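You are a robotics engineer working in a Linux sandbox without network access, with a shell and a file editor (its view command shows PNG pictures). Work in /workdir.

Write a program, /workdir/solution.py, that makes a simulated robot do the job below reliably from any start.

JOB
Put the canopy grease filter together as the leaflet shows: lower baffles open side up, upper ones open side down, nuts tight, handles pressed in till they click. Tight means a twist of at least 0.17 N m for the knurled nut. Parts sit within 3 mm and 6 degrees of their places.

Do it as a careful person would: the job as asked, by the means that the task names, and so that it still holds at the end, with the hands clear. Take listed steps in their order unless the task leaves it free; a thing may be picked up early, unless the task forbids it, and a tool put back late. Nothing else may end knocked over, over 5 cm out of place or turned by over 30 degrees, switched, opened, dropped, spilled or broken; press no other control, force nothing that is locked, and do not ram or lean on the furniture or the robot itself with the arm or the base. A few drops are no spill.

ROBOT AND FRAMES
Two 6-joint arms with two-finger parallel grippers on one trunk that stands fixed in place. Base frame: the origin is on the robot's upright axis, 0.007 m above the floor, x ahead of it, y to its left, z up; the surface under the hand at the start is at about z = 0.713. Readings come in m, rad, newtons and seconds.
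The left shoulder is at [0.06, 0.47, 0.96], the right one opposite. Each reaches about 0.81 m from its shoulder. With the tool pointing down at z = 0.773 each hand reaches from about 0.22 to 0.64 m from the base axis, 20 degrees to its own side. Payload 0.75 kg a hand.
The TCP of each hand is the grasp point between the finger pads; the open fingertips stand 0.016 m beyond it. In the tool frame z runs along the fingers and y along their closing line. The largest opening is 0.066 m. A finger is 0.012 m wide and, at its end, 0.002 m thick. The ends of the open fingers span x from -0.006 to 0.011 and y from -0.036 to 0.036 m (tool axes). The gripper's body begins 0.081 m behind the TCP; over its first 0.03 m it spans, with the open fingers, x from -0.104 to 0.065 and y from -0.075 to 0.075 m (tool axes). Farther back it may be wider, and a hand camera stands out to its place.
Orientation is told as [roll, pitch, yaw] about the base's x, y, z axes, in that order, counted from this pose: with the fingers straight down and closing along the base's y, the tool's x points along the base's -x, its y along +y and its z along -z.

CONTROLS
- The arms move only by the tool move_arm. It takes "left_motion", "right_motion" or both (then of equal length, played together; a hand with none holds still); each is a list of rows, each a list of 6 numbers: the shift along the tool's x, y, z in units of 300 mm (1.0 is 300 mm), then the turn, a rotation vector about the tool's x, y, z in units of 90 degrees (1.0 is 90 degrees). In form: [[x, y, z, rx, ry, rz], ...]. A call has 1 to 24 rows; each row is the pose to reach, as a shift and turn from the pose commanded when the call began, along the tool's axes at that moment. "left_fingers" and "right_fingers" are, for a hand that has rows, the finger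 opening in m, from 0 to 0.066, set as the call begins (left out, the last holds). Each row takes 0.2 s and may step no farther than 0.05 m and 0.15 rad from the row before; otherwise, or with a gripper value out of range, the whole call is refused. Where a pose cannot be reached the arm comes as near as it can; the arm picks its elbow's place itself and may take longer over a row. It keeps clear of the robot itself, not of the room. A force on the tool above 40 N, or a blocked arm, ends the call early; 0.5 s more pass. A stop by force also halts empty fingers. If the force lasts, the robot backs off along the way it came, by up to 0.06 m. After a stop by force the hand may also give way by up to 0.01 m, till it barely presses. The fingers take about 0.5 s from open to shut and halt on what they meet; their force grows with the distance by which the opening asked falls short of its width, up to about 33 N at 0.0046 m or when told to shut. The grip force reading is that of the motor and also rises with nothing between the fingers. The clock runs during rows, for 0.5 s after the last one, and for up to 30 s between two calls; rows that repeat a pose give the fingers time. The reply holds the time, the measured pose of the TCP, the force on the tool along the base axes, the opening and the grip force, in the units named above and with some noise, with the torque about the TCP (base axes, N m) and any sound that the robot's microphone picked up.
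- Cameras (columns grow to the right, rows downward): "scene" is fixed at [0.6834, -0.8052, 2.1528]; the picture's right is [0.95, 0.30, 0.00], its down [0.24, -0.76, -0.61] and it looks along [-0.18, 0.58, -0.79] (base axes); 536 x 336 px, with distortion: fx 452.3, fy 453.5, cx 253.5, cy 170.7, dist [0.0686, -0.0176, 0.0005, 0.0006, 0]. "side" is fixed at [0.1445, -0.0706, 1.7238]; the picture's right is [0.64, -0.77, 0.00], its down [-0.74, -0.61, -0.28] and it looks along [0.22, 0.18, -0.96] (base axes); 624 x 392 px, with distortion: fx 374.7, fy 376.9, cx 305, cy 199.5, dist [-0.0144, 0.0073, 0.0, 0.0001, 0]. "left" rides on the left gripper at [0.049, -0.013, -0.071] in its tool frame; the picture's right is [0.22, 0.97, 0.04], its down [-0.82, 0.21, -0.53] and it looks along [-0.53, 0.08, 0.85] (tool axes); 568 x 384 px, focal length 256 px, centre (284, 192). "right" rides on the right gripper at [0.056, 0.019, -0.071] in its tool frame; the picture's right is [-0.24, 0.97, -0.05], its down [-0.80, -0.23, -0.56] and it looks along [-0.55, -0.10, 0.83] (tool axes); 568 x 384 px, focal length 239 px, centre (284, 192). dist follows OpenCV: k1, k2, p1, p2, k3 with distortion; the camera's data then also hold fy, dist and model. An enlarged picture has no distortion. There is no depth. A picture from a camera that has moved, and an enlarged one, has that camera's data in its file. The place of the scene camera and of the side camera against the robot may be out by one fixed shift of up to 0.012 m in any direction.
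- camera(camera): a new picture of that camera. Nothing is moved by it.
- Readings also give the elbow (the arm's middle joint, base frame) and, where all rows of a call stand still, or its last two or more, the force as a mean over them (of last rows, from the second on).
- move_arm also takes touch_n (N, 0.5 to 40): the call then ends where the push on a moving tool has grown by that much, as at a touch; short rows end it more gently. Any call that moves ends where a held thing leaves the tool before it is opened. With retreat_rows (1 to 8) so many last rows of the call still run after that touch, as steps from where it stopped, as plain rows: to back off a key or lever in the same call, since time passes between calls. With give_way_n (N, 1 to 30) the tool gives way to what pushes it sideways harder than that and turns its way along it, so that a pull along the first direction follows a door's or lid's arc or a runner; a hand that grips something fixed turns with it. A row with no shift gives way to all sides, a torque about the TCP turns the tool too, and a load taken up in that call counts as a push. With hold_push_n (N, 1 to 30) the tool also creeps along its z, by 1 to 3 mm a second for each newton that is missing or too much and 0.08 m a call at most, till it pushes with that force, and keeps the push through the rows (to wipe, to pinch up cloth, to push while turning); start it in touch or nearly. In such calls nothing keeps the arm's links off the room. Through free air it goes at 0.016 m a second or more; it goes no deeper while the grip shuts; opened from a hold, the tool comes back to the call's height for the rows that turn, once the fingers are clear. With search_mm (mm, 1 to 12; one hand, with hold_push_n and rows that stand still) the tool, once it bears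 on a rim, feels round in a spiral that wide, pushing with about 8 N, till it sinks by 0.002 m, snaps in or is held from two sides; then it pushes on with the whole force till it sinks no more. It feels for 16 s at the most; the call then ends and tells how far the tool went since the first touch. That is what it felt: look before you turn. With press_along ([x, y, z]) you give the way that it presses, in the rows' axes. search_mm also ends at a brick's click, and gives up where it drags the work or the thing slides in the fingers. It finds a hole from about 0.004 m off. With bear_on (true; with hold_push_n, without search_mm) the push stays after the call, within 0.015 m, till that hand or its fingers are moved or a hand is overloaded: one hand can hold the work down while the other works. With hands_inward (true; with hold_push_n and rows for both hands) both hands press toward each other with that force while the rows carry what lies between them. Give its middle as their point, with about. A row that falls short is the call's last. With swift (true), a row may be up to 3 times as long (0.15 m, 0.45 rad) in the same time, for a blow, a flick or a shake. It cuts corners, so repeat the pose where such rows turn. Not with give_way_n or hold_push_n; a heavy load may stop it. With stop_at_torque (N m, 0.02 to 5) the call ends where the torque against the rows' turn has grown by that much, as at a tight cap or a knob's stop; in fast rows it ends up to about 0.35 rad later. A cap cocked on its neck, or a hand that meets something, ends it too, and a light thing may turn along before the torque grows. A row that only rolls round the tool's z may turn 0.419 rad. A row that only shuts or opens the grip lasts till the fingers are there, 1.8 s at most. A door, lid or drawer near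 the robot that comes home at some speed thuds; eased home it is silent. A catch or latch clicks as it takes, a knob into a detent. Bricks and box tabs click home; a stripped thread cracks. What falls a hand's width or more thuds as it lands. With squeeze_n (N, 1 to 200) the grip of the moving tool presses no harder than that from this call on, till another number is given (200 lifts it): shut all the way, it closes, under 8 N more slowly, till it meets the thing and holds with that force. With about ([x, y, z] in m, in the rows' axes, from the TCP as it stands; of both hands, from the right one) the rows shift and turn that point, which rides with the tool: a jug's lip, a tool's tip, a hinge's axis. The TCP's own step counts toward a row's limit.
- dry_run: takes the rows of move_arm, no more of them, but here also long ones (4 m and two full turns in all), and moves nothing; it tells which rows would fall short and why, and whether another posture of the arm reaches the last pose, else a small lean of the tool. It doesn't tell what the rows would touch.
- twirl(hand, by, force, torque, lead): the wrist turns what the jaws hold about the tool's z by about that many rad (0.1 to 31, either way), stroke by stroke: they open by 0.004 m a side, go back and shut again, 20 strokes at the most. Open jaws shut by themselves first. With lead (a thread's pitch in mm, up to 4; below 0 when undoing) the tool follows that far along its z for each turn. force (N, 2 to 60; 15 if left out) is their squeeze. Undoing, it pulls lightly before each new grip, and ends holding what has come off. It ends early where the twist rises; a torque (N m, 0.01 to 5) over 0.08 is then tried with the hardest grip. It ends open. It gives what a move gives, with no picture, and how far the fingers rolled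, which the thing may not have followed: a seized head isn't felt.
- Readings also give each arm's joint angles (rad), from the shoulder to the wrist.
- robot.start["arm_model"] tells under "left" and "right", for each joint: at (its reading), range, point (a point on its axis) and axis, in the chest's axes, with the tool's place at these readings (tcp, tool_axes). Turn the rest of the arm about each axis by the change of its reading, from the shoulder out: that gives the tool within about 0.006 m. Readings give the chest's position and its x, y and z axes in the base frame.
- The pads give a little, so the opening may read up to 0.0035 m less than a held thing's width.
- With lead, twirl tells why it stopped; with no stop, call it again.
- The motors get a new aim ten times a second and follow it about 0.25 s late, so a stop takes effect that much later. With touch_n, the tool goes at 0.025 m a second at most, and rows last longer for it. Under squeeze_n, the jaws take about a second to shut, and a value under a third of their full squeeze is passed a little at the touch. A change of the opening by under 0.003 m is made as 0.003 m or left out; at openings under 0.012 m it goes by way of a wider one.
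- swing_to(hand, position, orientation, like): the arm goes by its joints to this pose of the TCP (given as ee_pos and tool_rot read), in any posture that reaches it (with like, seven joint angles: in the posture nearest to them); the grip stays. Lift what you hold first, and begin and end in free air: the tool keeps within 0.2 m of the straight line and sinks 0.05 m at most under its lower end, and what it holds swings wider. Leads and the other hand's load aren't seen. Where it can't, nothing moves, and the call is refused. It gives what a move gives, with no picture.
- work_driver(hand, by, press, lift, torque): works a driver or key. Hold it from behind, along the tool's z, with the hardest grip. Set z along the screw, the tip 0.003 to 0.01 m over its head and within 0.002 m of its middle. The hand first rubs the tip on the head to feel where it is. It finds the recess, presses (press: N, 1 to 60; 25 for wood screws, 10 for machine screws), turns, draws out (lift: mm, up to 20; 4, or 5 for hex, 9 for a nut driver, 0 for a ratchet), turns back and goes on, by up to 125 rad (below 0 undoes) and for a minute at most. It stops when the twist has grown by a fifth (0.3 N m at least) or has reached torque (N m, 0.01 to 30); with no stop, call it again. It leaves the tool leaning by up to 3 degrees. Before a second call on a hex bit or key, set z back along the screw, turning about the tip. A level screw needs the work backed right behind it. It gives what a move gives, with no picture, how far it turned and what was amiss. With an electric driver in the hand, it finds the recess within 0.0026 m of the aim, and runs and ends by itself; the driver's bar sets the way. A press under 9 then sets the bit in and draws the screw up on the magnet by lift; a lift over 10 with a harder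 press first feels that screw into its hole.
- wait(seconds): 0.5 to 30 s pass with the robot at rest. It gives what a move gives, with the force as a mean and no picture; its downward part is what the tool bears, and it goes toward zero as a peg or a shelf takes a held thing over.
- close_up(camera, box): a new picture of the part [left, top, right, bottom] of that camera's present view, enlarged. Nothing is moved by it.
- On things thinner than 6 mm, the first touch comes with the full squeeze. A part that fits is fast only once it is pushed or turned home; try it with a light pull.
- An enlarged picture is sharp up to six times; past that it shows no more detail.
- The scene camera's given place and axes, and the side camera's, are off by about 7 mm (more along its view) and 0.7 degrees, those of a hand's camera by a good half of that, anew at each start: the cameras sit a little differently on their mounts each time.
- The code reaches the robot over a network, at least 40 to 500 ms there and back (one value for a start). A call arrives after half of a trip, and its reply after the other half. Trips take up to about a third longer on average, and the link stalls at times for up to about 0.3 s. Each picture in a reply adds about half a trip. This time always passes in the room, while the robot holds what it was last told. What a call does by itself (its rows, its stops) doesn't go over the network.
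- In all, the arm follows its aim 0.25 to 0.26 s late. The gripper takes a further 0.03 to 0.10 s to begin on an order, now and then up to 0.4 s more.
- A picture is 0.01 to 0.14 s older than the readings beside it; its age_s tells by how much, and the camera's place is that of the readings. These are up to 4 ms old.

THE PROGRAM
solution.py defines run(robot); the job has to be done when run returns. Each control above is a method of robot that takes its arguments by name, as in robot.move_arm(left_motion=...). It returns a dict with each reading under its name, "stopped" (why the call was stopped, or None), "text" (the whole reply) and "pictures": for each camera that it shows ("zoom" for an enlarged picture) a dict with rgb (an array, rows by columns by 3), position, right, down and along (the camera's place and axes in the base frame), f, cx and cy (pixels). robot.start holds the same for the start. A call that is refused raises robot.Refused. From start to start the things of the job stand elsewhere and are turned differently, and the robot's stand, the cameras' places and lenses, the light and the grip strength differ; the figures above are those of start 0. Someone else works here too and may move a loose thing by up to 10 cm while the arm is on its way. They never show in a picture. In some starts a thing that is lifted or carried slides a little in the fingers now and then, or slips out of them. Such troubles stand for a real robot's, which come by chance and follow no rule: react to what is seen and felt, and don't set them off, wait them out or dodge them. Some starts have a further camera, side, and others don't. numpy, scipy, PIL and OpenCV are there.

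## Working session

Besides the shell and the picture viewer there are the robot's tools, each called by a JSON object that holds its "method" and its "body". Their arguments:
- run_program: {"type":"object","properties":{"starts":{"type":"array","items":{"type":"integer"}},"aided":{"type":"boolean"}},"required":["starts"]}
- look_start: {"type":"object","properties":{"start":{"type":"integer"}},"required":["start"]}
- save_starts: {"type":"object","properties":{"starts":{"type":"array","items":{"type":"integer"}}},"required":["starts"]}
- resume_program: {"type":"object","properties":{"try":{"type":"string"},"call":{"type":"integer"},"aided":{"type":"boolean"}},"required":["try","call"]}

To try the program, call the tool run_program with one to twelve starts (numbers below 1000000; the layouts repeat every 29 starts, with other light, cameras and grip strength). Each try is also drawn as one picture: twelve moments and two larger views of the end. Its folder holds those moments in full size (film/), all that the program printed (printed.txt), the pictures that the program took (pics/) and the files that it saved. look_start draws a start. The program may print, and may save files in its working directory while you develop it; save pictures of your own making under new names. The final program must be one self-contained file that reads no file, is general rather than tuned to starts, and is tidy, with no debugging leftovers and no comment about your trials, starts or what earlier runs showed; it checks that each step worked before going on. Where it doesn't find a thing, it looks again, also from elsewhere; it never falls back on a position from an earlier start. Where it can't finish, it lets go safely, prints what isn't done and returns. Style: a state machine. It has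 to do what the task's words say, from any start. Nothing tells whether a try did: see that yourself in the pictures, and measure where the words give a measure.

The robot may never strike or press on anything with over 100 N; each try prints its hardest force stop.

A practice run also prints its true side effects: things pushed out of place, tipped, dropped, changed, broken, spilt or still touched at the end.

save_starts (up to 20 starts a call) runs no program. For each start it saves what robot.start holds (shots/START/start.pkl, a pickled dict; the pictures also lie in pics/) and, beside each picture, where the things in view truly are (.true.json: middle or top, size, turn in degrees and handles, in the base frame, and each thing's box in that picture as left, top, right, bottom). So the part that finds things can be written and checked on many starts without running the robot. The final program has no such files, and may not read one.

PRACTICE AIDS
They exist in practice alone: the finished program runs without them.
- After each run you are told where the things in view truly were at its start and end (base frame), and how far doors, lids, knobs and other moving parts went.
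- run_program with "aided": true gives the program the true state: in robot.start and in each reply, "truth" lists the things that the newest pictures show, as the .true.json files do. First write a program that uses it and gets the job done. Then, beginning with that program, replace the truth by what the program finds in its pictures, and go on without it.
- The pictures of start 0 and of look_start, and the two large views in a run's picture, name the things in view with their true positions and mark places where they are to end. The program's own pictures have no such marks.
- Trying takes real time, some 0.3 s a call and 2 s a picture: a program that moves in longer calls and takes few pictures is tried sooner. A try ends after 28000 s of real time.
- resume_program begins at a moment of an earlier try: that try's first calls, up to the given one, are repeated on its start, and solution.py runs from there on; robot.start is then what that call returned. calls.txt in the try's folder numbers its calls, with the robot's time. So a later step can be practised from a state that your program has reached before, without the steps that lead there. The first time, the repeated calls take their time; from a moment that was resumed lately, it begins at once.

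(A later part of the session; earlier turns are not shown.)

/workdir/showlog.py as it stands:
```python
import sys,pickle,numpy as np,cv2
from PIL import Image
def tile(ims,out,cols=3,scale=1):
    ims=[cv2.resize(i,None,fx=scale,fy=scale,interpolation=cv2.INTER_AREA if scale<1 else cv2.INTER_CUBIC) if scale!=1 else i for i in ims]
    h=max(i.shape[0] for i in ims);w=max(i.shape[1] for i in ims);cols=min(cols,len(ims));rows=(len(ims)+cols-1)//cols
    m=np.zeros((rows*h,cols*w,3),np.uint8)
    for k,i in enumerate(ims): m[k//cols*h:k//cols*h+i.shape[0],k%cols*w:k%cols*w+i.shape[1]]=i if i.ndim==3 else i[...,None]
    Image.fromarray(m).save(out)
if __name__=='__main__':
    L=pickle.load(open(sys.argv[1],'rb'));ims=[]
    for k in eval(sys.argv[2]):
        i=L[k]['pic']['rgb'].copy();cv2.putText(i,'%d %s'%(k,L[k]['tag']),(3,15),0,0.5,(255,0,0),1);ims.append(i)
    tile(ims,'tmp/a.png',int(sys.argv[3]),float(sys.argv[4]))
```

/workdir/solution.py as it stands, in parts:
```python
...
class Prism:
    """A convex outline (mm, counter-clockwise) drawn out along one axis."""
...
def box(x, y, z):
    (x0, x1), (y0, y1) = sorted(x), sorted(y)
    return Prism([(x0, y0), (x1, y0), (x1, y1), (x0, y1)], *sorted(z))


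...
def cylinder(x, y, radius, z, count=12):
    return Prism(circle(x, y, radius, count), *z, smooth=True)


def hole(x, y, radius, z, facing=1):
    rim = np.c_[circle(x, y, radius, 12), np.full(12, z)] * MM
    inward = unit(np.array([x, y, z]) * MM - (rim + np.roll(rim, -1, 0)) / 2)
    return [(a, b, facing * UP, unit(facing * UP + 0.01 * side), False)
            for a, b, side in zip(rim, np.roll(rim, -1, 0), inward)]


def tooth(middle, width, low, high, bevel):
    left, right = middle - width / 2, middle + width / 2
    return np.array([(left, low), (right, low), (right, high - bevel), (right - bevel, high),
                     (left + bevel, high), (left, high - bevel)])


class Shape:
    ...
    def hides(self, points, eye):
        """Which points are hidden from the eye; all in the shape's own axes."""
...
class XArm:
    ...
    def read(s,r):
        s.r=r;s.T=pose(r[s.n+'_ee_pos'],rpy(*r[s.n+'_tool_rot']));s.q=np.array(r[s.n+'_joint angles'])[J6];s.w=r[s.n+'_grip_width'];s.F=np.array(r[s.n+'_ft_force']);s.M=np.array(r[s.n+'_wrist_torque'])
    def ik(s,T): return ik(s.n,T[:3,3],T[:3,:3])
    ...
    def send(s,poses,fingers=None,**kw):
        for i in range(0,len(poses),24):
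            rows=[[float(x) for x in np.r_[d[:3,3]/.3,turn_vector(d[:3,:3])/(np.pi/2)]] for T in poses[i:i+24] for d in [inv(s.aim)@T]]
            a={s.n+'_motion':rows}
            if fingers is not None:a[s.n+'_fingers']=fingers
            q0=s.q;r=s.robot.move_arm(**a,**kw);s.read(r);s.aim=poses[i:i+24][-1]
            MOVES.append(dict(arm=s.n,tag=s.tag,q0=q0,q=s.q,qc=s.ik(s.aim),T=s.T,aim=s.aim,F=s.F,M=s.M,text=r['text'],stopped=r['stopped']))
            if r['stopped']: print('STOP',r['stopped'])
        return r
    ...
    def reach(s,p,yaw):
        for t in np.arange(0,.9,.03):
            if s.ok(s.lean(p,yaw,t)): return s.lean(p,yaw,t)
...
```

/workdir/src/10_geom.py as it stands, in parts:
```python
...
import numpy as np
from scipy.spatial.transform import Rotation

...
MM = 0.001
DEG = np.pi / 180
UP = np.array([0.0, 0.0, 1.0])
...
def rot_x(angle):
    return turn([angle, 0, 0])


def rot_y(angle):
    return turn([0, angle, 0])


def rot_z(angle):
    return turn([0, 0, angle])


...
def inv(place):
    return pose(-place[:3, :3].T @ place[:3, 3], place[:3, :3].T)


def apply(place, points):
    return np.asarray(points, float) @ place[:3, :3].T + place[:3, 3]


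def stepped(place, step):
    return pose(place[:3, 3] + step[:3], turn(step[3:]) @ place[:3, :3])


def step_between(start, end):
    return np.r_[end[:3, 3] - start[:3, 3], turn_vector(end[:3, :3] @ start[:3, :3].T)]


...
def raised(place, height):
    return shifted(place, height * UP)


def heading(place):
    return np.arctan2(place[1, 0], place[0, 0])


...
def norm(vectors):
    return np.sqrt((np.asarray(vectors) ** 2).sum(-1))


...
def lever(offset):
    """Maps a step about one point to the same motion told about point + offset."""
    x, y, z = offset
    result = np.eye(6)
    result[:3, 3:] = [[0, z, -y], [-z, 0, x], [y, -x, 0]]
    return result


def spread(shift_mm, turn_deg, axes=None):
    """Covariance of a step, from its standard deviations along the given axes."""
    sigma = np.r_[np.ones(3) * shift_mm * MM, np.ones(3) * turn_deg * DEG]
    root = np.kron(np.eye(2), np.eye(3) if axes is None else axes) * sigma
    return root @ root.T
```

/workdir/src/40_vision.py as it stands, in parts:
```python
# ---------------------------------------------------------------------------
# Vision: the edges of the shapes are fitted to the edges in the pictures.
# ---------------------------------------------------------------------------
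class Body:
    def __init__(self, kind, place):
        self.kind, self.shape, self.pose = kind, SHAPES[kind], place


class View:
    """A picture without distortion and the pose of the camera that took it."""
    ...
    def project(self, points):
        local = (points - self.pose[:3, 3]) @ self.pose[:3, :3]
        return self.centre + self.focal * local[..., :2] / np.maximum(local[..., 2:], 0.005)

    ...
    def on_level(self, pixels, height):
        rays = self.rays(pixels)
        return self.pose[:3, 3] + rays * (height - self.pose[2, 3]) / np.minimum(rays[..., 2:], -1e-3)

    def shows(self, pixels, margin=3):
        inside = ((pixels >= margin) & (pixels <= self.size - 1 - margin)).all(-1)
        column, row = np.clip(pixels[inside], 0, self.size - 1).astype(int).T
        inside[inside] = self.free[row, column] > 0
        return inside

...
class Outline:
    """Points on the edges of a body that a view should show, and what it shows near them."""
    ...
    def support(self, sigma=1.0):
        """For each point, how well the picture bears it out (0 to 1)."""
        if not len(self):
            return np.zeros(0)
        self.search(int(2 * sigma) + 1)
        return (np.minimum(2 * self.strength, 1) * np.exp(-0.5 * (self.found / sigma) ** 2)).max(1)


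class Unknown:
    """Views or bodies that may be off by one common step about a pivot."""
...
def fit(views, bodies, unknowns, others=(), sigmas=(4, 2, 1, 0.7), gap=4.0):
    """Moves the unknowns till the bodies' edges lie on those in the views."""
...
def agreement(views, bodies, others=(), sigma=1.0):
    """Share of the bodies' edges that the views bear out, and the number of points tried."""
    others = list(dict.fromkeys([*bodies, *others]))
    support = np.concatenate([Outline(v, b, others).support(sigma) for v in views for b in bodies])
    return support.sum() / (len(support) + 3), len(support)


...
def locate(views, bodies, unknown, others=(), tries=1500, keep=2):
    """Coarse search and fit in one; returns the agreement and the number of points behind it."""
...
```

View /workdir/tmp/a.png

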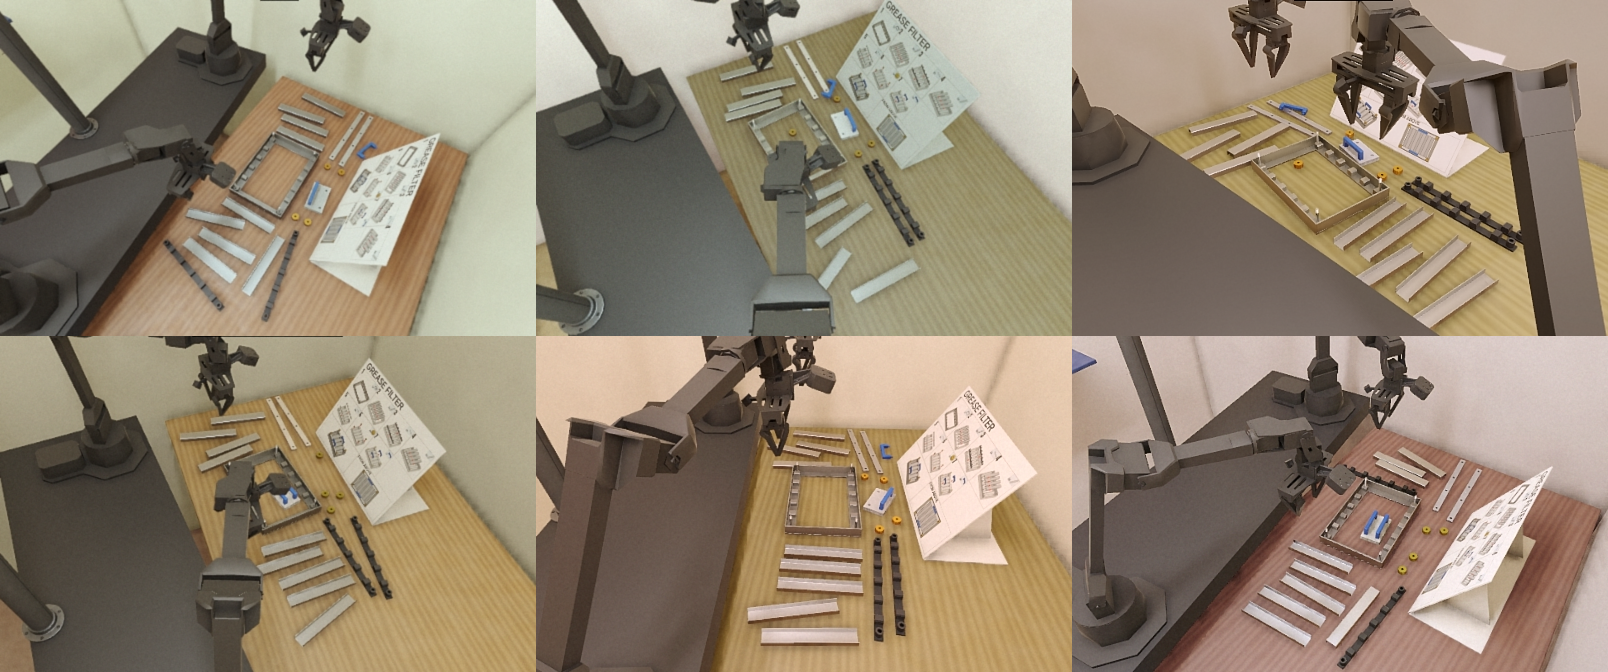

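```bash
cd /workdir && mkdir -p old && mv t[1-9].py t1[0-2].py e1.py e2.py old/ && cat > src/30_parts.py <<'E'


# ---------------------------------------------------------------------------
# The kit, in mm. Each part has its origin under its middle and its length
# along x; the frame has its baffles along x.
# ---------------------------------------------------------------------------

SIDES = (-1, 1)
PITCH = 48
STUD_X, STUD_Y, STUD_TOP = 85, 125, 49.3
PIN_X = 35


def frame_shape():
    solids = []
    for a in SIDES:
        solids += [box((a * 100, a * 97), (-142, 142), (0, 27.7)), box((-100, 100), (a * 142, a * 139), (0, 27.7)),
                   box((a * 73, a * 100), (-142, 142), (0, 2)), box((-100, 100), (a * 118, a * 142), (0, 2))]
        solids += [Prism(tooth((k - 2.5) * PITCH, 16.4, 2, 15.2, 2), *sorted((a * 76, a * 94)), axis=0)
                   for k in range(6)]
        for b in SIDES:
            solids += [cylinder(a * STUD_X, b * STUD_Y, 6.1, (2, 16)),
                       cylinder(a * STUD_X, b * STUD_Y, 2.85, (16, STUD_TOP))]
    return Shape(solids)


def baffle_shape():
    return Shape([box((-96.2, 96.2), (-15, 15), (0, 1))]
                 + [box((-96.2, 96.2), (a * 15, a * 14), (0, 13.8)) for a in SIDES])


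def comb_shape():
    teeth = [Prism(tooth((k - 2) * PITCH, 16.4, 4, 17.3, 2)[::-1, ::-1], -9, 9, axis=1) for k in range(5)]
    sleeves = [cylinder(a * STUD_Y, 0, 7.6, (4, 17.8), 16) for a in SIDES]
    return Shape([box((-137, 137), (-9, 9), (0, 4)), *teeth, *sleeves],
                 [hole(a * STUD_Y, 0, 4.1, 17.8) for a in SIDES])


def strip_shape():
    return Shape([box((-137, 137), (-9, 9), (0, 6))],
                 [hole(a * x, 0, radius, 6) for a in SIDES for x, radius in ((STUD_Y, 3.65), (PIN_X, 3.5))])


def nut_shape():
    return Shape([cylinder(0, 0, 11, (0, 11.3), 24)], [hole(0, 0, 3.1, 11.3)], 0.8 * MM)


def handle_shape():
    posts = [box((a * PIN_X - 5.6, a * PIN_X + 5.6), (-5.3, 5.3), (0, 17)) for a in SIDES]
    pins = [cylinder(a * PIN_X, 0, 2.9, (-6, 0)) for a in SIDES]
    return Shape([box((-40.6, 40.6), (-5.3, 5.3), (17, 26)), *posts, *pins])


def block_shape():
    return Shape([box((-50, 50), (-30, 30), (0, 9))], [hole(a * PIN_X, b * 18, 4, 9) for a in SIDES for b in SIDES])


def finger_shape(opening, sections):
    """Both fingers in the tool's axes; a section gives z, the ends in x, and the faces in y."""
    def outline(section, side):
        _, x0, x1, *faces = section
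        y0, y1 = sorted(side * (y + opening / 2 / MM) for y in faces)
        return [(x0, y0), (x1, y0), (x1, y1), (x0, y1)]

    return Shape([Prism(outline(back, side), back[0], front[0], taper=outline(front, side), smooth=True)
                  for side in SIDES for front, back in zip(sections, sections[1:])], spacing=0.7 * MM)


FINGER = [(16, -1.5, 8.45, -0.08, 1.6), (-30, -17.75, 17.3, 4.4, 22.4), (-43, -22.5, 22, 5.5, 28),
          (-52, -26, 29, 6, 30), (-81, -36, 29, 7, 36)]

SHAPES = {"frame": frame_shape(), "baffle": baffle_shape(), "comb": comb_shape(), "strip": strip_shape(),
          "nut": nut_shape(), "handle": handle_shape(), "block": block_shape()}
E
python3 - <<'E'
s=open('/workdir/src/40_vision.py').read()
s=s.replace('''    def __init__(self, kind, place):
        self.kind, self.shape, self.pose = kind, SHAPES[kind], place
''','''    def __init__(self, kind, place, shape=None):
        self.kind, self.shape, self.pose = kind, shape or SHAPES[kind], place
''')
open('/workdir/src/40_vision.py','w').write(s)
E
cat > src/60_arm.py <<'E'


# ---------------------------------------------------------------------------
# The arms. Poses are those of the true tool: the joint readings corrected by
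# offsets that are found from pictures at the start.
# ---------------------------------------------------------------------------

UPPER_ARM, ELBOW_SET, FOREARM, HAND = np.hypot(0.3, 0.06), np.arctan2(0.06, 0.3), 0.3, 0.1997
FLANGE = np.array([[0, 0, 1.0], [0, 1, 0], [-1, 0, 0]])
DOWN = np.diag([-1.0, 1.0, -1.0])
TIP = np.array([3.5, 0, 16]) * MM
JOINT_LOW = np.array([-2.0, -1.2, 0.36, -2.0, 0.15, -2.98])
JOINT_HIGH = np.array([2.0, 1.2, 2.9, 2.0, 2.15, 2.98])
JOINT_SAG = np.array([0, 0.012, 0, 0, 0, 0])
JOINT_PLAY = np.array([0.002, 0.014, 0.004, 0.002, 0.0015, 0.0015])
WIDE_OPEN = 66 * MM


class Arm:
    def __init__(self, robot, name):
        self.robot, self.name = robot, name
        self.shoulder = np.array([0.06, 0.47 if name == "left" else -0.47, 0.96])
        self.offsets, self.trend = np.zeros(6), np.zeros(6)
        self.read(robot.start)
        self.lens = View(robot.start["pictures"][name])
        self.lens.pose = self.told_mount = self.mount = inv(self.pose) @ self.lens.pose
        self.masks = {}

    def forward(self, joints):
        waist, shoulder, elbow, a, b, c = joints
        forearm = rot_z(waist) @ rot_y(shoulder + elbow - np.pi / 2)
        rotation = forearm @ rot_x(a) @ rot_y(b) @ rot_x(c) @ FLANGE
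        upper_arm = rot_z(waist) @ rot_y(shoulder + ELBOW_SET)
        return pose(self.shoulder + UPPER_ARM * upper_arm[:, 2] + FOREARM * forearm[:, 0] + HAND * rotation[:, 2],
                    rotation)

    def inverse(self, places):
        """Joint angles for one pose or many; beyond reach the arm is stretched toward it."""
        wrist = places[..., :3, 3] - HAND * places[..., :3, 2] - self.shoulder
        waist = np.arctan2(wrist[..., 1], wrist[..., 0])
        span = np.clip(norm(wrist), 0.05, UPPER_ARM + FOREARM - 1e-9)
        shoulder = (np.arctan2(norm(wrist[..., :2]), wrist[..., 2]) - ELBOW_SET
                    - np.arccos((UPPER_ARM ** 2 + span ** 2 - FOREARM ** 2) / (2 * UPPER_ARM * span)))
        elbow = ELBOW_SET + np.arccos((span ** 2 - UPPER_ARM ** 2 - FOREARM ** 2) / (2 * UPPER_ARM * FOREARM))
        forearm = Rotation.from_euler("ZY", np.stack([waist, shoulder + elbow - np.pi / 2], -1)).as_matrix()
        m = forearm.swapaxes(-1, -2) @ places[..., :3, :3] @ FLANGE.T
        return np.stack([waist, shoulder, elbow, np.arctan2(m[..., 1, 0], -m[..., 2, 0]),
                         np.arccos(np.clip(m[..., 0, 0], -1, 1)), np.arctan2(m[..., 0, 1], m[..., 0, 2])], -1)

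    def leeway(self, places):
        """How far (rad) the joint nearest to its limit stays from it; below zero out of reach."""
        joints = self.inverse(places)
        return np.minimum(joints - JOINT_LOW, JOINT_HIGH - joints).min(-1)

    def jacobian(self, joints):
        here = self.forward(joints)
        return np.array([step_between(here, self.forward(joints + 1e-4 * axis)) for axis in np.eye(6)]).T / 1e-4

    def read(self, reply):
        rotation = Rotation.from_euler("xyz", reply[self.name + "_tool_rot"]).as_matrix() @ DOWN
        self.readings = self.inverse(pose(reply[self.name + "_ee_pos"], rotation))
        self.opening = reply[self.name + "_grip_width"]
        self.force = np.array(reply[self.name + "_ft_force"])
        self.reply = reply

    @property
    def joints(self):
        return self.readings + self.offsets

    @property
    def pose(self):
        return self.forward(self.joints)

    def line(self, start, end, pace):
        """Joint angles row by row: the tool goes straight while its joints' even motion turns it."""
        first, last = self.forward(start)[:3, 3], self.forward(end)[:3, 3]
        for count in itertools.count(max(1, int(np.ceil(norm(last - first) / pace)))):
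            places = np.array([pose(first + share * (last - first), self.forward(start + share * (end - start))[:3, :3])
                               for share in np.linspace(0, 1, count + 1)])
            path = np.clip(self.inverse(places), np.minimum(JOINT_LOW, start), np.maximum(JOINT_HIGH, start))
            places = [self.forward(joints) for joints in path]
            steps = np.array([step_between(a, b) for a, b in zip(places, places[1:])])
            if norm(steps[:, :3]).max() < 0.045 and norm(steps[:, 3:]).max() < 0.135:
                return list(path[1:])

    def aim(self, joints):
        """The pose to command so that the joints come to rest at these angles, friction allowed for."""
        return self.forward(joints - self.offsets - JOINT_SAG + self.trend * JOINT_PLAY)

    def move(self, *targets, pace=0.04, rest=0, fingers=None, **options):
        """Goes through the poses, counted from where the tool is now; tells whether nothing stopped it."""
        path = [self.joints]
        for target in targets:
            path += self.line(path[-1], np.clip(self.inverse(target), JOINT_LOW, JOINT_HIGH), pace)
        path += path[-1:] * rest
        aims = [self.aim(path[0])]
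        for before, joints in zip(path, path[1:]):
            self.trend = np.clip(self.trend + (joints - before) / 0.0015, -1, 1)
            step = step_between(aims[-1], self.aim(joints))
            count = int(max(norm(step[:3]) / 0.049, norm(step[3:]) / 0.148)) + 1
            aims += [stepped(aims[-1], step * (k + 1) / count) for k in range(count)]
        if fingers is not None:
            options[self.name + "_fingers"] = float(np.clip(fingers, 0, WIDE_OPEN))
        for k in range(0, len(aims) - 1, 24):
            steps = [step_between(np.eye(4), inv(aims[k]) @ aim) for aim in aims[k + 1:k + 25]]
            rows = (np.array(steps) / np.repeat([0.3, np.pi / 2], 3)).tolist()
            self.read(self.robot.move_arm(**{self.name + "_motion": rows}, **options))
            if self.reply["stopped"]:
                return False
        return True

    def unmasked(self, view, opening):
        """The pixels of one of this hand's views that the fingers leave free."""
        key = (round(opening / MM), view.focal, *view.centre, self.mount.round(3).tobytes())
        if key not in self.masks:
            grid = np.stack(np.meshgrid(*[np.arange(1.5, n, 4) for n in view.size]), -1)
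            rays = np.c_[((grid - view.centre) / view.focal).reshape(-1, 2), np.ones(grid.size // 2)]
            hidden = finger_shape(opening, FINGER).hides(apply(self.mount, 0.3 * rays), self.mount[:3, 3])
            hidden = cv2.resize(np.float32(hidden.reshape(grid.shape[:2])), tuple(view.size))
            self.masks = dict([*self.masks.items()][-10:])
            self.masks[key] = cv2.erode(np.uint8(hidden < 0.2), np.ones((5, 5), np.uint8))
        return self.masks[key]

    def look(self, point=None, zoom=1.0):
        """A new picture from this hand's camera, enlarged round a point."""
        middle = self.lens.size / 2 if point is None else self.lens.project(
            apply(self.told_mount @ inv(self.pose @ self.mount), point))
        view = close_up(self.robot, self.name, self.lens.size, middle, zoom)
        self.readings = self.inverse(view.pose @ inv(self.told_mount))
        view.pose, view.free = self.pose @ self.mount, self.unmasked(view, self.opening)
        view.arm, view.readings = self, self.readings
        return view

    def find_mount(self):
        """Finds where the camera sits from its picture of the open fingers; tells whether that worked."""
        views = [self.look(), self.look(apply(self.pose, TIP), 2.0)]
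        fingers = [Body("fingers", np.eye(4), finger_shape(self.opening, FINGER[:2]))]
        fingers[0].shape.smooth[:] = True
        for view in views:
            view.pose, view.free = self.told_mount, np.ones_like(view.free)
        unknown, tone = Unknown(views, spread(8, 0.35)), views[0].tone
        lit = np.clip((cv2.GaussianBlur(views[0].rgb, (0, 0), 1).max(2) - 65.0) / 25, 0, 1)
        views[0].tone = np.float32(np.dstack([lit] * 3))
        fit(views[:1], fingers, [unknown], sigmas=(16, 12, 8, 8, 6, 4, 3, 2), gap=3)
        views[0].tone = tone
        fit(views, fingers, [unknown], sigmas=(3, 1.5, 1))
        print(self.name, "mount", unknown.total / SC, agreement(views, fingers))  #dev
        if agreement(views, fingers)[0] < 0.7:
            return False
        self.mount = views[0].pose
        self.lens.free = self.unmasked(self.lens, WIDE_OPEN)
        return True


def close_up(robot, camera, size, middle, zoom):
    half = size / zoom / 2
    middle = np.clip(middle, half, size - half)
    corners = [int(round(x)) for x in (*(middle - half), *(middle + half))]
    return View(robot.close_up(camera=camera, box=corners)["pictures"]["zoom"])


class Calibration:
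    """Kalman filter over the frame's pose, both arms' joint offsets and their cameras' mounts."""

    def __init__(self, arms, frame):
        self.arms, self.frame = arms, frame
        joints = np.diag((np.array([0.7, 0.7, 0.7, 2.5, 1.5, 3.0]) * DEG) ** 2)
        self.covariance = block_diag(spread([15, 15, 10], [0.02, 0.02, 2]), *[joints, spread(0.3, 0.3)] * 2)

    def take_in(self, view, others=()):
        """Learns from one hand camera's view of the frame, if that shows it well."""
        arm = view.arm
        tool = arm.forward(view.readings + arm.offsets)
        view.pose = tool @ arm.mount
        first = 6 + 12 * self.arms.index(arm)
        slopes = np.zeros((6, 30))
        slopes[:, :6] = -lever(tool[:3, 3] - self.frame.pose[:3, 3])
        slopes[:, first:first + 6] = arm.jacobian(view.readings + arm.offsets)
        slopes[:, first + 6:first + 12] = np.kron(np.eye(2), tool[:3, :3]) @ lever(-TIP)
        unknown = Unknown(view, slopes @ self.covariance @ slopes.T + spread(0.6, 0.2), tool[:3, 3])
        share, count = locate([view], [self.frame], unknown, others)
        print(arm.name, "cal", round(share, 2), count, unknown.total / SC)  #dev
        if share < 0.55 or count < 200:
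            return False
        gain = self.covariance @ slopes.T @ np.linalg.inv(unknown.prior)
        self.covariance = self.covariance - gain @ (unknown.prior - unknown.covariance) @ gain.T
        steps = (gain @ unknown.total).reshape(5, 6)
        self.frame.pose = stepped(self.frame.pose, steps[0])
        for arm, offsets, mount in zip(self.arms, steps[1::2], steps[2::2]):
            arm.offsets = arm.offsets + offsets
            arm.mount = stepped(pose(TIP), mount) @ pose(-TIP) @ arm.mount
        return True
E
sed -i 's/^from scipy.spatial.transform import Rotation/from scipy.linalg import block_diag\nfrom scipy.spatial.transform import Rotation/' src/10_geom.py
cat > dev_head.py <<'E'
import os
os.environ['OPENBLAS_NUM_THREADS'] = '1'
import builtins, pickle, time, traceback
import numpy as np
np.set_printoptions(precision=2, suppress=True, linewidth=200)
SC = np.array([.001] * 3 + [np.pi / 180] * 3)
DEV = dict(n=0, log=None, view=None, bodies=lambda: [], snaps=[], calls=[])
def print(*a):
    if DEV['log'] is None: return builtins.print(*a)
    builtins.print(DEV['n'], *a, file=DEV['log'], flush=True)
E
cat > dev_tail.py <<'E'


class Proxy:
    def __init__(s, robot):
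        DEV['robot'] = robot
    def __getattr__(s, name):
        if name.startswith('__'): raise AttributeError(name)
        f = getattr(DEV['robot'], name)
        if name in ('start', 'Refused'): return f
        def call(**kw):
            snap()
            r = f(**kw); DEV['n'] += 1
            DEV['calls'].append((DEV['n'], name, kw, {k: v for k, v in r.items() if k != 'pictures'}))
            extra = [l for l in r['text'].split('\n')[1:] if not l.startswith(('left_', 'right_', 'chest', 't:', 'left joint', 'right joint'))]
            if name != 'close_up' and (r['stopped'] or 'ound' in r['text']): print('  <', name, r['stopped'], [l for l in extra if 'ound' in l])
            return r
        return call
_close_up = close_up
def close_up(*a):
    DEV['view'] = v = _close_up(*a); v.n = DEV['n']; return v
def snap():
    v = DEV['view']
    if v is not None:
        DEV['snaps'].append(dict(n=v.n, pose=v.pose, free=np.packbits(v.free[::4, ::4], 1), cam=v.arm.name if hasattr(v, 'arm') else 'fixed', bodies=[(b.kind, b.pose) for b in DEV['bodies']()], tag=DEV.get('tag')))
    DEV['view'] = None
def dump():
    pickle.dump(dict(snaps=DEV['snaps'], calls=DEV['calls'], data=DEV.get('data')), open('rec.pkl', 'wb'))
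def run(robot):
    DEV['log'] = open('log.txt', 'w'); t = time.time()
    try: main(Proxy(robot))
    except Exception:
        print(traceback.format_exc()); builtins.print(traceback.format_exc()[-350:])
    snap(); dump(); builtins.print('calls', DEV['n'], 'real', int(time.time() - t), 'cpu', int(time.process_time()))
E
cat > mk.sh <<'E'
cat dev_head.py src/*.py dev_tail.py "$@" > solution.py
E
cat > e3.py <<'E'
RANDOM = np.random.default_rng(1)
def vantage(arm, points, level, yaw=None, lean=None, high=(0.10, 0.2)):
    n = 600; c = points.mean(0)
    yaws = RANDOM.uniform(-2.4, 2.4, n) if yaw is None else yaw + RANDOM.normal(size=n) * 0.15
    leans = RANDOM.normal(size=(n, 3)) * [0.2, 0.2, 0] + (0 if lean is None else lean)
    P = np.tile(np.eye(4), (n, 1, 1))
    az = np.arctan2(*(c - arm.shoulder)[1::-1])
    P[:, :3, :3] = rot_z(az) @ Rotation.from_rotvec(leans).as_matrix() @ Rotation.from_rotvec(np.outer(yaws, UP)).as_matrix() @ DOWN
    P[:, :3, 3] = np.c_[c[:2] + RANDOM.uniform(-.2, .2, (n, 2)), level + RANDOM.uniform(*high, n)]
    ok = (arm.leeway(P) > 0.1) & (P[:, 0, 3] > .28) & (P[:, 0, 3] < .56) & (P[:, 1, 3] - .2 * P[:, 1, 2] < .5) & (P[:, 1, 3] < .5)
    P = P[ok]
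    loc = np.einsum('nji,npj->npi', P[:, :3, :3], points - P[:, None, :3, 3])
    vis = arm.lens.shows(arm.lens.project(loc)).mean(1)
    sc = vis - 2 * norm(loc - arm.mount[:3, 3]).mean(1) - (0 if lean is None else 0.7 * norm(leans[ok] - lean)) - 0.05 * np.abs(arm.inverse(P) - arm.joints).max(1)
    return P[sc.argmax()]
def start(robot):
    L, R = arms = Arm(robot, 'left'), Arm(robot, 'right')
    park = {L: pose([0.3, 0.47, 1.03], DOWN), R: pose([0.33, -0.45, 0.98], DOWN)}
    R.move(park[R]); L.move(park[L])
    lens = View(robot.start['pictures']['scene']); v = close_up(robot, 'scene', lens.size, lens.project(np.array([.42, .18, .72])), 2); best = None
    for x in (.39, .43, .47):
        for a in (-12, -4, 4):
            fr = Body('frame', pose([x, .18, .72], rot_z(a * DEG))); r = locate([v], [fr], Unknown(fr, spread([20, 30, 8], [.5, .5, 4])))
            if best is None or r[0] > best[0]: best = r[0], fr
    fr = best[1]; fr.pose = pose(v.on_level(v.project(fr.pose[:3, 3]), .72), rot_z(heading(fr.pose))); DEV['bodies'] = lambda: [fr]
    cal = Calibration(arms, fr); views = []
    pts = np.array([(x, y, 20) for x in (-90, 90) for y in (-130, -45, 45, 130)] + [(0, 140, 20), (0, -140, 20)]) * MM
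    for arm in arms:
        for k, (yaw, lean) in enumerate([(0, (0, 0)), (-1, (.3, -.1)), (-1.8, (-.2, -.3)), (-.4, (-.3, -.4)), (.8, (.3, -.3)), (1.8, (-.2, 0))]):
            arm.move(vantage(arm, apply(fr.pose, pts), fr.pose[2, 3], yaw, np.r_[lean, 0]), rest=1)
            if k == 0: arm.find_mount()
            views.append(arm.look()); cal.take_in(views[-1])
        arm.move(park[arm])
    cal = Calibration(arms, fr)
    for v in views: cal.take_in(v)
    print('offsets', L.offsets / DEG, R.offsets / DEG, fr.pose[:3, 3] / MM, np.sqrt(np.diag(cal.covariance))[:3] / MM)
    return L, R, fr, park, lens
E
cat > e4.py <<'E'
def main(robot):
    L, R, fr, park, lens = start(robot); z = fr.pose[2, 3]; data = DEV['data'] = dict(servo=[], frame=fr.pose, arms=[(a.offsets, a.mount) for a in (L, R)])
    DEV['tag'] = 'scene'
    for y in (-.2, .15, .5): close_up(robot, 'scene', lens.size, lens.project(np.array([.48, y, z])), 2.5)
    DEV['tag'] = 'survey'
    for arm, spots in ((R, [(.4, -.3), (.55, -.2), (.4, -.08), (.58, 0)]), (L, [(.38, .47), (.6, .45), (.6, .2), (.4, .2)])):
        for x, y in spots:
            pts = np.array([(x + a, y + b, z) for a in (-.13, -.04, .04, .13) for b in (-.16, -.05, .05, .16)])
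            arm.move(vantage(arm, pts, z, high=(.14, .24)), rest=1); arm.look()
        if arm is R: arm.move(park[arm])
    for k in range(10):
        T = pose(apply(fr.pose, [RANDOM.uniform(-.09, .03), RANDOM.uniform(-.03, .12), .09]), rot_z(RANDOM.choice([0, -1.57])) @ DOWN)
        L.move(raised(T, .04), T, rest=1); e = [(step_between(T, L.pose) / SC, L.joints - L.inverse(T))]
        for i in range(6):
            if k % 2: T = raised(T, -1.5 * MM)
            L.move(T); e.append((step_between(T, L.pose) / SC, L.joints - L.inverse(T)))
        data['servo'].append(e)
E
sh mk.sh e3.py e4.py; rm -rf runs/00[1-5]*/pics runs/00[6-9]*/pics; python3 -c "exec(open('solution.py').read())"
```

```text
(no output)
```

{"method": "run_program", "body": {"starts": [3,10]}}

```text
start 3: the program ran to its end; ended at 147 s after 123 calls; force stops 0; side effects: none; picture: runs/010_start3/film.png
truly, at the start (base frame, m): 
truly, at the end (base frame, m): 
calls 123 real 123 cpu 2

start 10: the program ran to its end; ended at 156 s after 123 calls; force stops 0; side effects: none; picture: runs/010_start10/film.png
truly, at the start (base frame, m): 
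truly, at the end (base frame, m): 
calls 123 real 127 cpu 2
```

```bash
cd /workdir && cat runs/010_start3/log.txt; grep -h "mount\|offs" runs/010_start10/log.txt; cat > xv.py <<'E'
import glob,sys
for f in ['dev_head.py']+sorted(glob.glob('src/*.py')): exec(compile(open(f).read(),f,'exec'))
import json
from showlog import tile
def rundir(r): return sorted(glob.glob(f'runs/{r}*' if '_' not in str(r) else f'runs/{r}'))[-1]
def record(r): return pickle.load(open(rundir(r)+'/rec.pkl','rb'))
def loadview(r,s):
    f=f"{rundir(r)}/pics/{s['n']:03d}_zoom";p=json.load(open(f+'.json'));p['rgb']=cv2.imread(f+'.png')[...,::-1];v=View(p,s['pose']);v.n=s['n'];v.cam=s['cam']
    v.free=cv2.resize(np.unpackbits(s['free'],1)[:,:v.size[0]//4],tuple(v.size),interpolation=cv2.INTER_NEAREST);return v
def draw(view,bodies,text='',s=1,labels=None):
    im=cv2.resize(view.rgb,None,fx=s,fy=s,interpolation=cv2.INTER_CUBIC)
    fr=cv2.resize(view.free,None,fx=s,fy=s,interpolation=cv2.INTER_NEAREST)
    im[(fr==0)]=np.minimum(im[fr==0].astype(int)+[0,0,40],255)
    for k,b in enumerate(bodies):
        o=Outline(view,b,bodies,3.0)
        for p,g in zip(o.pixels,o.support()):
            x,y=((p+.5)*s).astype(int);im[y:y+1,x:x+1]=(0,255,0) if g>.5 else (255,0,0)
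        if labels and len(o): cv2.putText(im,labels[k],tuple((o.pixels.mean(0)*s).astype(int).tolist()),0,0.4,(0,0,255),1)
    cv2.putText(im,text,(3,15),0,0.5,(255,0,255),1);return im
E
cat > sv.py <<'E'
from xv import *
# sv.py run "expr of n,tag,cam,k" cols scale
ims=[]
for r in sys.argv[1].split(','):
  for k,s in enumerate(record(r)['snaps']):
    if eval(sys.argv[2],dict(s,k=k)): ims.append(draw(loadview(r,s),[Body(*b) for b in s['bodies']] if len(sys.argv)<6 else [],f"{r[4:]} {s['n']} {s['tag']}"))
tile(ims[:24],'tmp/a.png',int(sys.argv[3]),float(sys.argv[4]))
E
python3 sv.py 010_start3 "k in (0,2,4,6,8,10) or k>=12 and k!=14" 4 .75
python3 - <<'E'
from xv import *
E=[e for r in ('010_start3','010_start10') for e in record(r)['data']['servo']];E=np.array(E)
for o in (0,1): print(np.c_[np.sqrt((E[o::2,:,0]**2).mean(0)),np.sqrt((E[o::2,:,1]**2).mean(0))*1e3])
print(np.c_[E[1,:,0],E[1,:,1]*1e3]);print(np.c_[E[12,:,0],E[12,:,1]*1e3])
E
```

```text
6 left mount [ 0.42  0.8  -0.11 -0.16 -0.08  0.06] (np.float64(0.7755601860427822), 649)
7 left cal 0.81 1073 [-3.28  0.84  5.44 -1.35  1.2   0.66]
9 left cal 0.77 1136 [-0.96  0.4   0.29  0.36  0.36  0.08]
11 left cal 0.76 865 [-0.03  0.81 -0.15  0.03  0.12 -0.12]
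13 left cal 0.79 875 [-0.17  0.06  0.02 -0.01  0.17 -0.02]
15 left cal 0.75 985 [-0.   -0.17 -0.55  0.07 -0.1   0.03]
17 left cal 0.82 1035 [ 0.53 -0.09  0.26 -0.1   0.14 -0.03]
21 right mount [ 0.89 -4.05 -6.65 -0.14  0.58  0.34] (np.float64(0.7956410684498351), 603)
22 right cal 0.85 1090 [-5.25 -2.8  -0.15  0.9   0.09 -1.19]
24 right cal 0.81 1168 [-0.07  0.    0.14  0.04  0.15  0.02]
26 right cal 0.86 1088 [-0.12  0.19 -0.02  0.09 -0.1   0.05]
28 right cal 0.86 967 [-0.18  0.21 -0.22  0.16 -0.02  0.01]
30 right cal 0.86 1213 [ 0.12  0.15  0.26 -0.04  0.13  0.02]
32 right cal 0.87 1150 [ 0.15 -0.23  0.08  0.15  0.08  0.06]
33 left cal 0.81 1073 [ 0.    0.07 -0.15  0.03 -0.02 -0.01]
33 left cal 0.77 1135 [ 0.19 -0.06  0.29 -0.11  0.04  0.01]
33 left cal 0.76 865 [-0.05  0.48  0.16 -0.03 -0.03 -0.08]
33 left cal 0.79 874 [-0.05  0.05  0.12  0.04  0.18 -0.  ]
33 left cal 0.75 989 [-0.03 -0.18 -0.48  0.04 -0.08  0.01]
33 left cal 0.82 1035 [ 0.44 -0.05  0.24 -0.11  0.14 -0.03]
33 right cal 0.85 1091 [ 0.31 -0.66 -0.2   0.01 -0.08  0.05]
33 right cal 0.81 1168 [-0.02  0.16  0.16  0.01  0.19  0.06]
33 right cal 0.86 1088 [-0.12  0.25 -0.03  0.05 -0.1   0.03]
33 right cal 0.86 969 [-0.16  0.22 -0.16  0.16 -0.02 -0.01]
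33 right cal 0.86 1215 [ 0.07  0.25  0.31 -0.05  0.1   0.02]
33 right cal 0.87 1150 [ 0.13 -0.17  0.09  0.15  0.08  0.06]
33 offsets [ 1.    0.03 -0.09 -2.3   0.12  1.95] [-0.16 -0.1   0.18  0.51 -0.67  0.2 ] [364.67 194.08 714.49] [0.98 0.83 0.89]
6 left mount [ 7.69 -2.86 -4.89 -0.03  0.41 -0.07] (np.float64(0.7682865140967915), 630)
21 right mount [ 0.73  0.46 -1.34  0.19 -0.17  0.14] (np.float64(0.8180618589784411), 587)
33 offsets [-0.24  0.12 -0.1   0.03 -0.7  -1.4 ] [-1.83 -0.54  0.83  3.75  1.14 -3.97] [441.11 190.55 723.  ] [0.9  0.79 0.96]
[[1.34 1.2  1.33 0.26 0.18 0.21 2.94 4.75 5.82 6.09 4.73 6.67]
 [0.9  0.7  1.21 0.24 0.2  0.18 1.26 2.3  2.47 4.91 3.21 3.93]
 [0.92 0.72 1.23 0.12 0.21 0.14 1.34 2.82 3.46 3.35 3.65 3.39]
 [0.79 0.73 0.96 0.15 0.16 0.15 1.93 2.6  3.08 2.86 3.06 4.33]
 [0.52 0.6  0.73 0.11 0.15 0.12 1.81 2.06 1.77 2.33 1.84 3.45]
 [0.57 0.77 0.7  0.16 0.14 0.13 1.97 1.84 1.91 3.04 1.61 3.79]
 [0.57 0.5  0.53 0.19 0.11 0.18 1.81 1.5  1.9  4.95 2.26 3.83]]
[[1.85 1.74 3.41 0.39 0.4  0.2  3.55 7.66 4.89 5.35 4.02 7.09]
 [0.88 0.6  0.65 0.23 0.2  0.13 1.57 1.74 3.3  2.82 5.3  3.62]
 [0.73 0.71 0.97 0.1  0.19 0.11 2.24 2.1  2.89 2.94 3.59 4.9 ]
 [1.35 0.87 0.94 0.29 0.23 0.13 1.94 1.48 2.96 3.17 5.13 5.38]
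 [0.99 0.65 0.47 0.16 0.21 0.1  1.43 2.3  3.89 3.39 4.34 3.66]
 [1.2  0.98 1.   0.17 0.23 0.16 1.51 1.68 3.6  3.   3.22 2.25]
 [0.84 0.89 0.76 0.21 0.2  0.1  1.43 2.45 3.33 2.67 4.07 2.85]]
[[  0.47   0.39   4.27  -0.05  -0.52   0.12  -1.61 -13.31   3.45   8.61   2.97  -9.82]
 [ -2.14   1.03  -1.11   0.56   0.34   0.02  -3.59   2.75   0.41   3.37   8.06  -6.3 ]
 [  0.05   0.65  -0.58   0.04   0.31   0.02   3.09   2.34  -1.44  -4.9    3.35   6.22]
 [  2.98  -1.93   0.52  -0.73  -0.46   0.03   3.78  -0.1   -2.2   -4.11 -12.57   6.16]
 [ -0.05   0.14  -0.72   0.3   -0.09   0.04  -2.35   2.75  -1.5    6.85   1.59  -8.08]
 [ -0.41  -0.29   0.61   0.07   0.13   0.04  -0.85  -0.53  -1.98  -1.29   4.88  -0.62]
 [  0.75  -1.22   1.2   -0.21  -0.23   0.05  -1.    -2.13  -1.93   0.67  -1.27  -2.36]]
[[ 0.64 -0.68  0.53 -0.01 -0.1   0.05 -1.11  0.12 -2.65  0.93  0.84 -2.56]
 [ 0.45 -0.18  0.03 -0.07 -0.1  -0.07  0.26  0.04 -0.22 -0.24 -1.98  1.61]
 [ 0.15  0.53 -0.57 -0.07 -0.1  -0.07  1.51 -0.01  2.65 -0.22 -4.8   2.85]
 [-1.14  1.44 -0.69  0.11  0.29 -0.07  2.25  0.14  2.96 -0.98  2.35  4.15]
 [-0.05 -0.77  0.33 -0.13 -0.04  0.22 -1.03 -0.81 -0.11 -2.18 -0.82 -3.35]
 [ 0.34 -0.39  0.53  0.1  -0.11  0.05 -1.73 -0.41 -1.72  3.34  1.37 -4.83]
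 [ 0.25 -0.18 -0.38  0.11  0.07 -0.07 -0.67  2.52 -2.63  1.49  2.01 -0.48]]Traceback (most recent call last):
  File "/workdir/sv.py", line 6, in <module>
    if eval(sys.argv[2],dict(s,k=k)): ims.append(draw(loadview(r,s),[Body(*b) for b in s['bodies']] if len(sys.argv)<6 else [],f"{r[4:]} {s['n']} {s['tag']}"))
                                                      ~~~~~~~~^^^^^
  File "/workdir/xv.py", line 8, in loadview
    f=f"{rundir(r)}/pics/{s['n']:03d}_zoom";p=json.load(open(f+'.json'));p['rgb']=cv2.imread(f+'.png')[...,::-1];v=View(p,s['pose']);v.n=s['n'];v.cam=s['cam']
                                                        ~~~~^^^^^^^^^^^
FileNotFoundError: [Errno 2] No such file or directory: 'runs/010_start3/pics/009_zoom.json'
```

View /workdir/tmp/a.png

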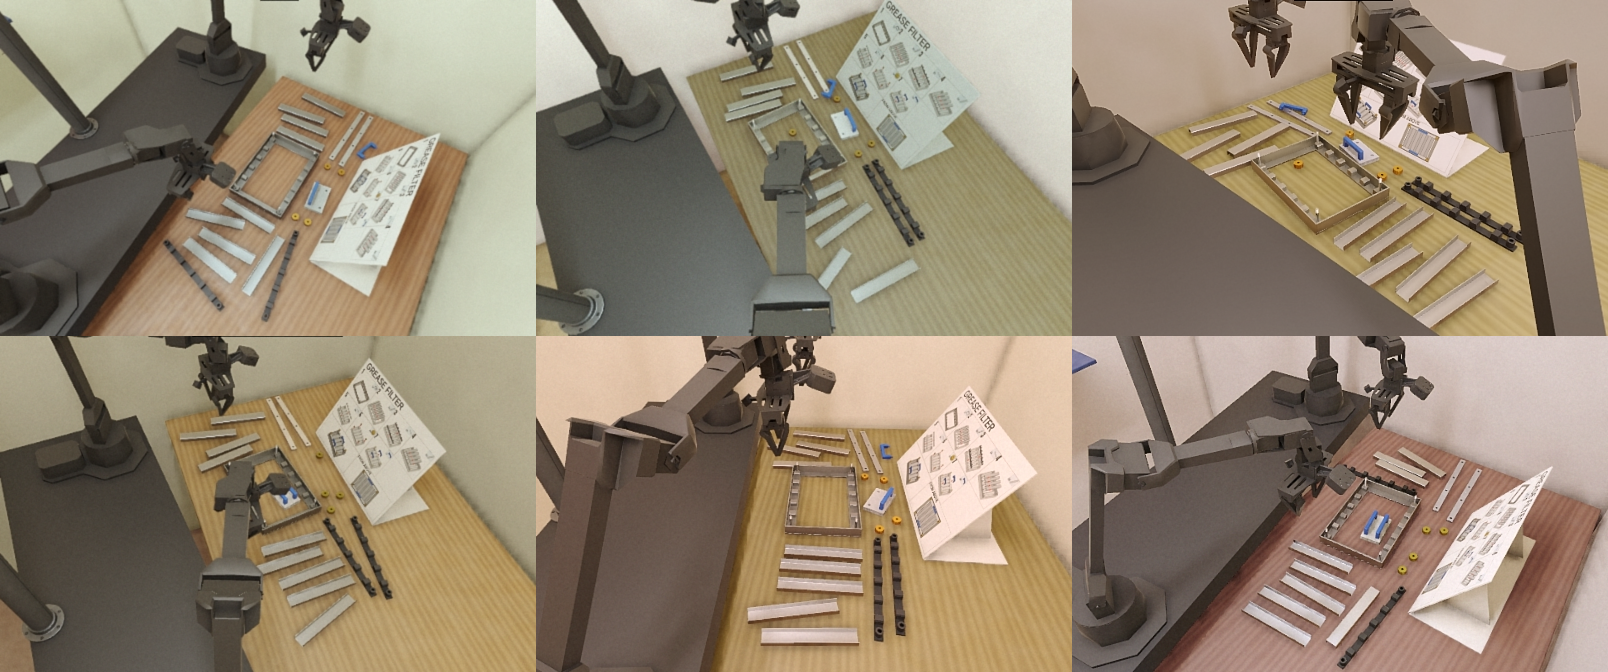

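```bash
cd /workdir && ls runs/010_start3/pics | grep png | tr '\n' ' '; du -sh runs/010_start3; head -12 runs/010_start3/calls.txt | tr '\n' ';'
```

```text
000_left.png 000_right.png 000_scene.png 000_side.png 003_zoom.png 006_zoom.png 007_zoom.png 008_zoom.png 010_zoom.png 013_zoom.png 015_zoom.png 018_zoom.png 020_zoom.png 024_zoom.png 025_zoom.png 026_zoom.png 029_zoom.png 031_zoom.png 034_zoom.png 036_zoom.png 039_zoom.png 042_zoom.png 043_zoom.png 044_zoom.png 046_zoom.png 048_zoom.png 051_zoom.png 053_zoom.png 057_zoom.png 059_zoom.png 062_zoom.png 064_zoom.png 15M	runs/010_start3
1 2.8 s move_arm;2 4.2 s move_arm;3 4.3 s close_up;4 7.0 s move_arm;5 7.1 s close_up;6 7.3 s close_up;7 7.5 s close_up;8 10.6 s move_arm;9 10.7 s close_up;10 13.2 s move_arm;11 13.3 s close_up;12 16.2 s move_arm;
```

```bash
cd /workdir && python3 - <<'E'
s=open('xv.py').read()
s=s.replace('''def record(r): return pickle.load(open(rundir(r)+'/rec.pkl','rb'))''','''import functools
@functools.lru_cache(4)
def record(r):
    R=pickle.load(open(rundir(r)+'/rec.pkl','rb'));fs=sorted(glob.glob(rundir(r)+'/pics/*_zoom.png'),key=lambda f:int(f.split('/')[-1].split('_')[0]))
    ns=[c[0] for c in R['calls'] if c[1]=='close_up'];R['files']=dict(zip(ns,fs if not R.get('resumed') else fs[-len(ns):]));return R''')
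s=s.replace('''f=f"{rundir(r)}/pics/{s['n']:03d}_zoom";''','''f=record(r)['files'][s['n']][:-4];''')
open('xv.py','w').write(s)
E
python3 sv.py 010_start3 "k in (2,4,8,10) or k>=13" 4 .75
```

```text
(no output)
```

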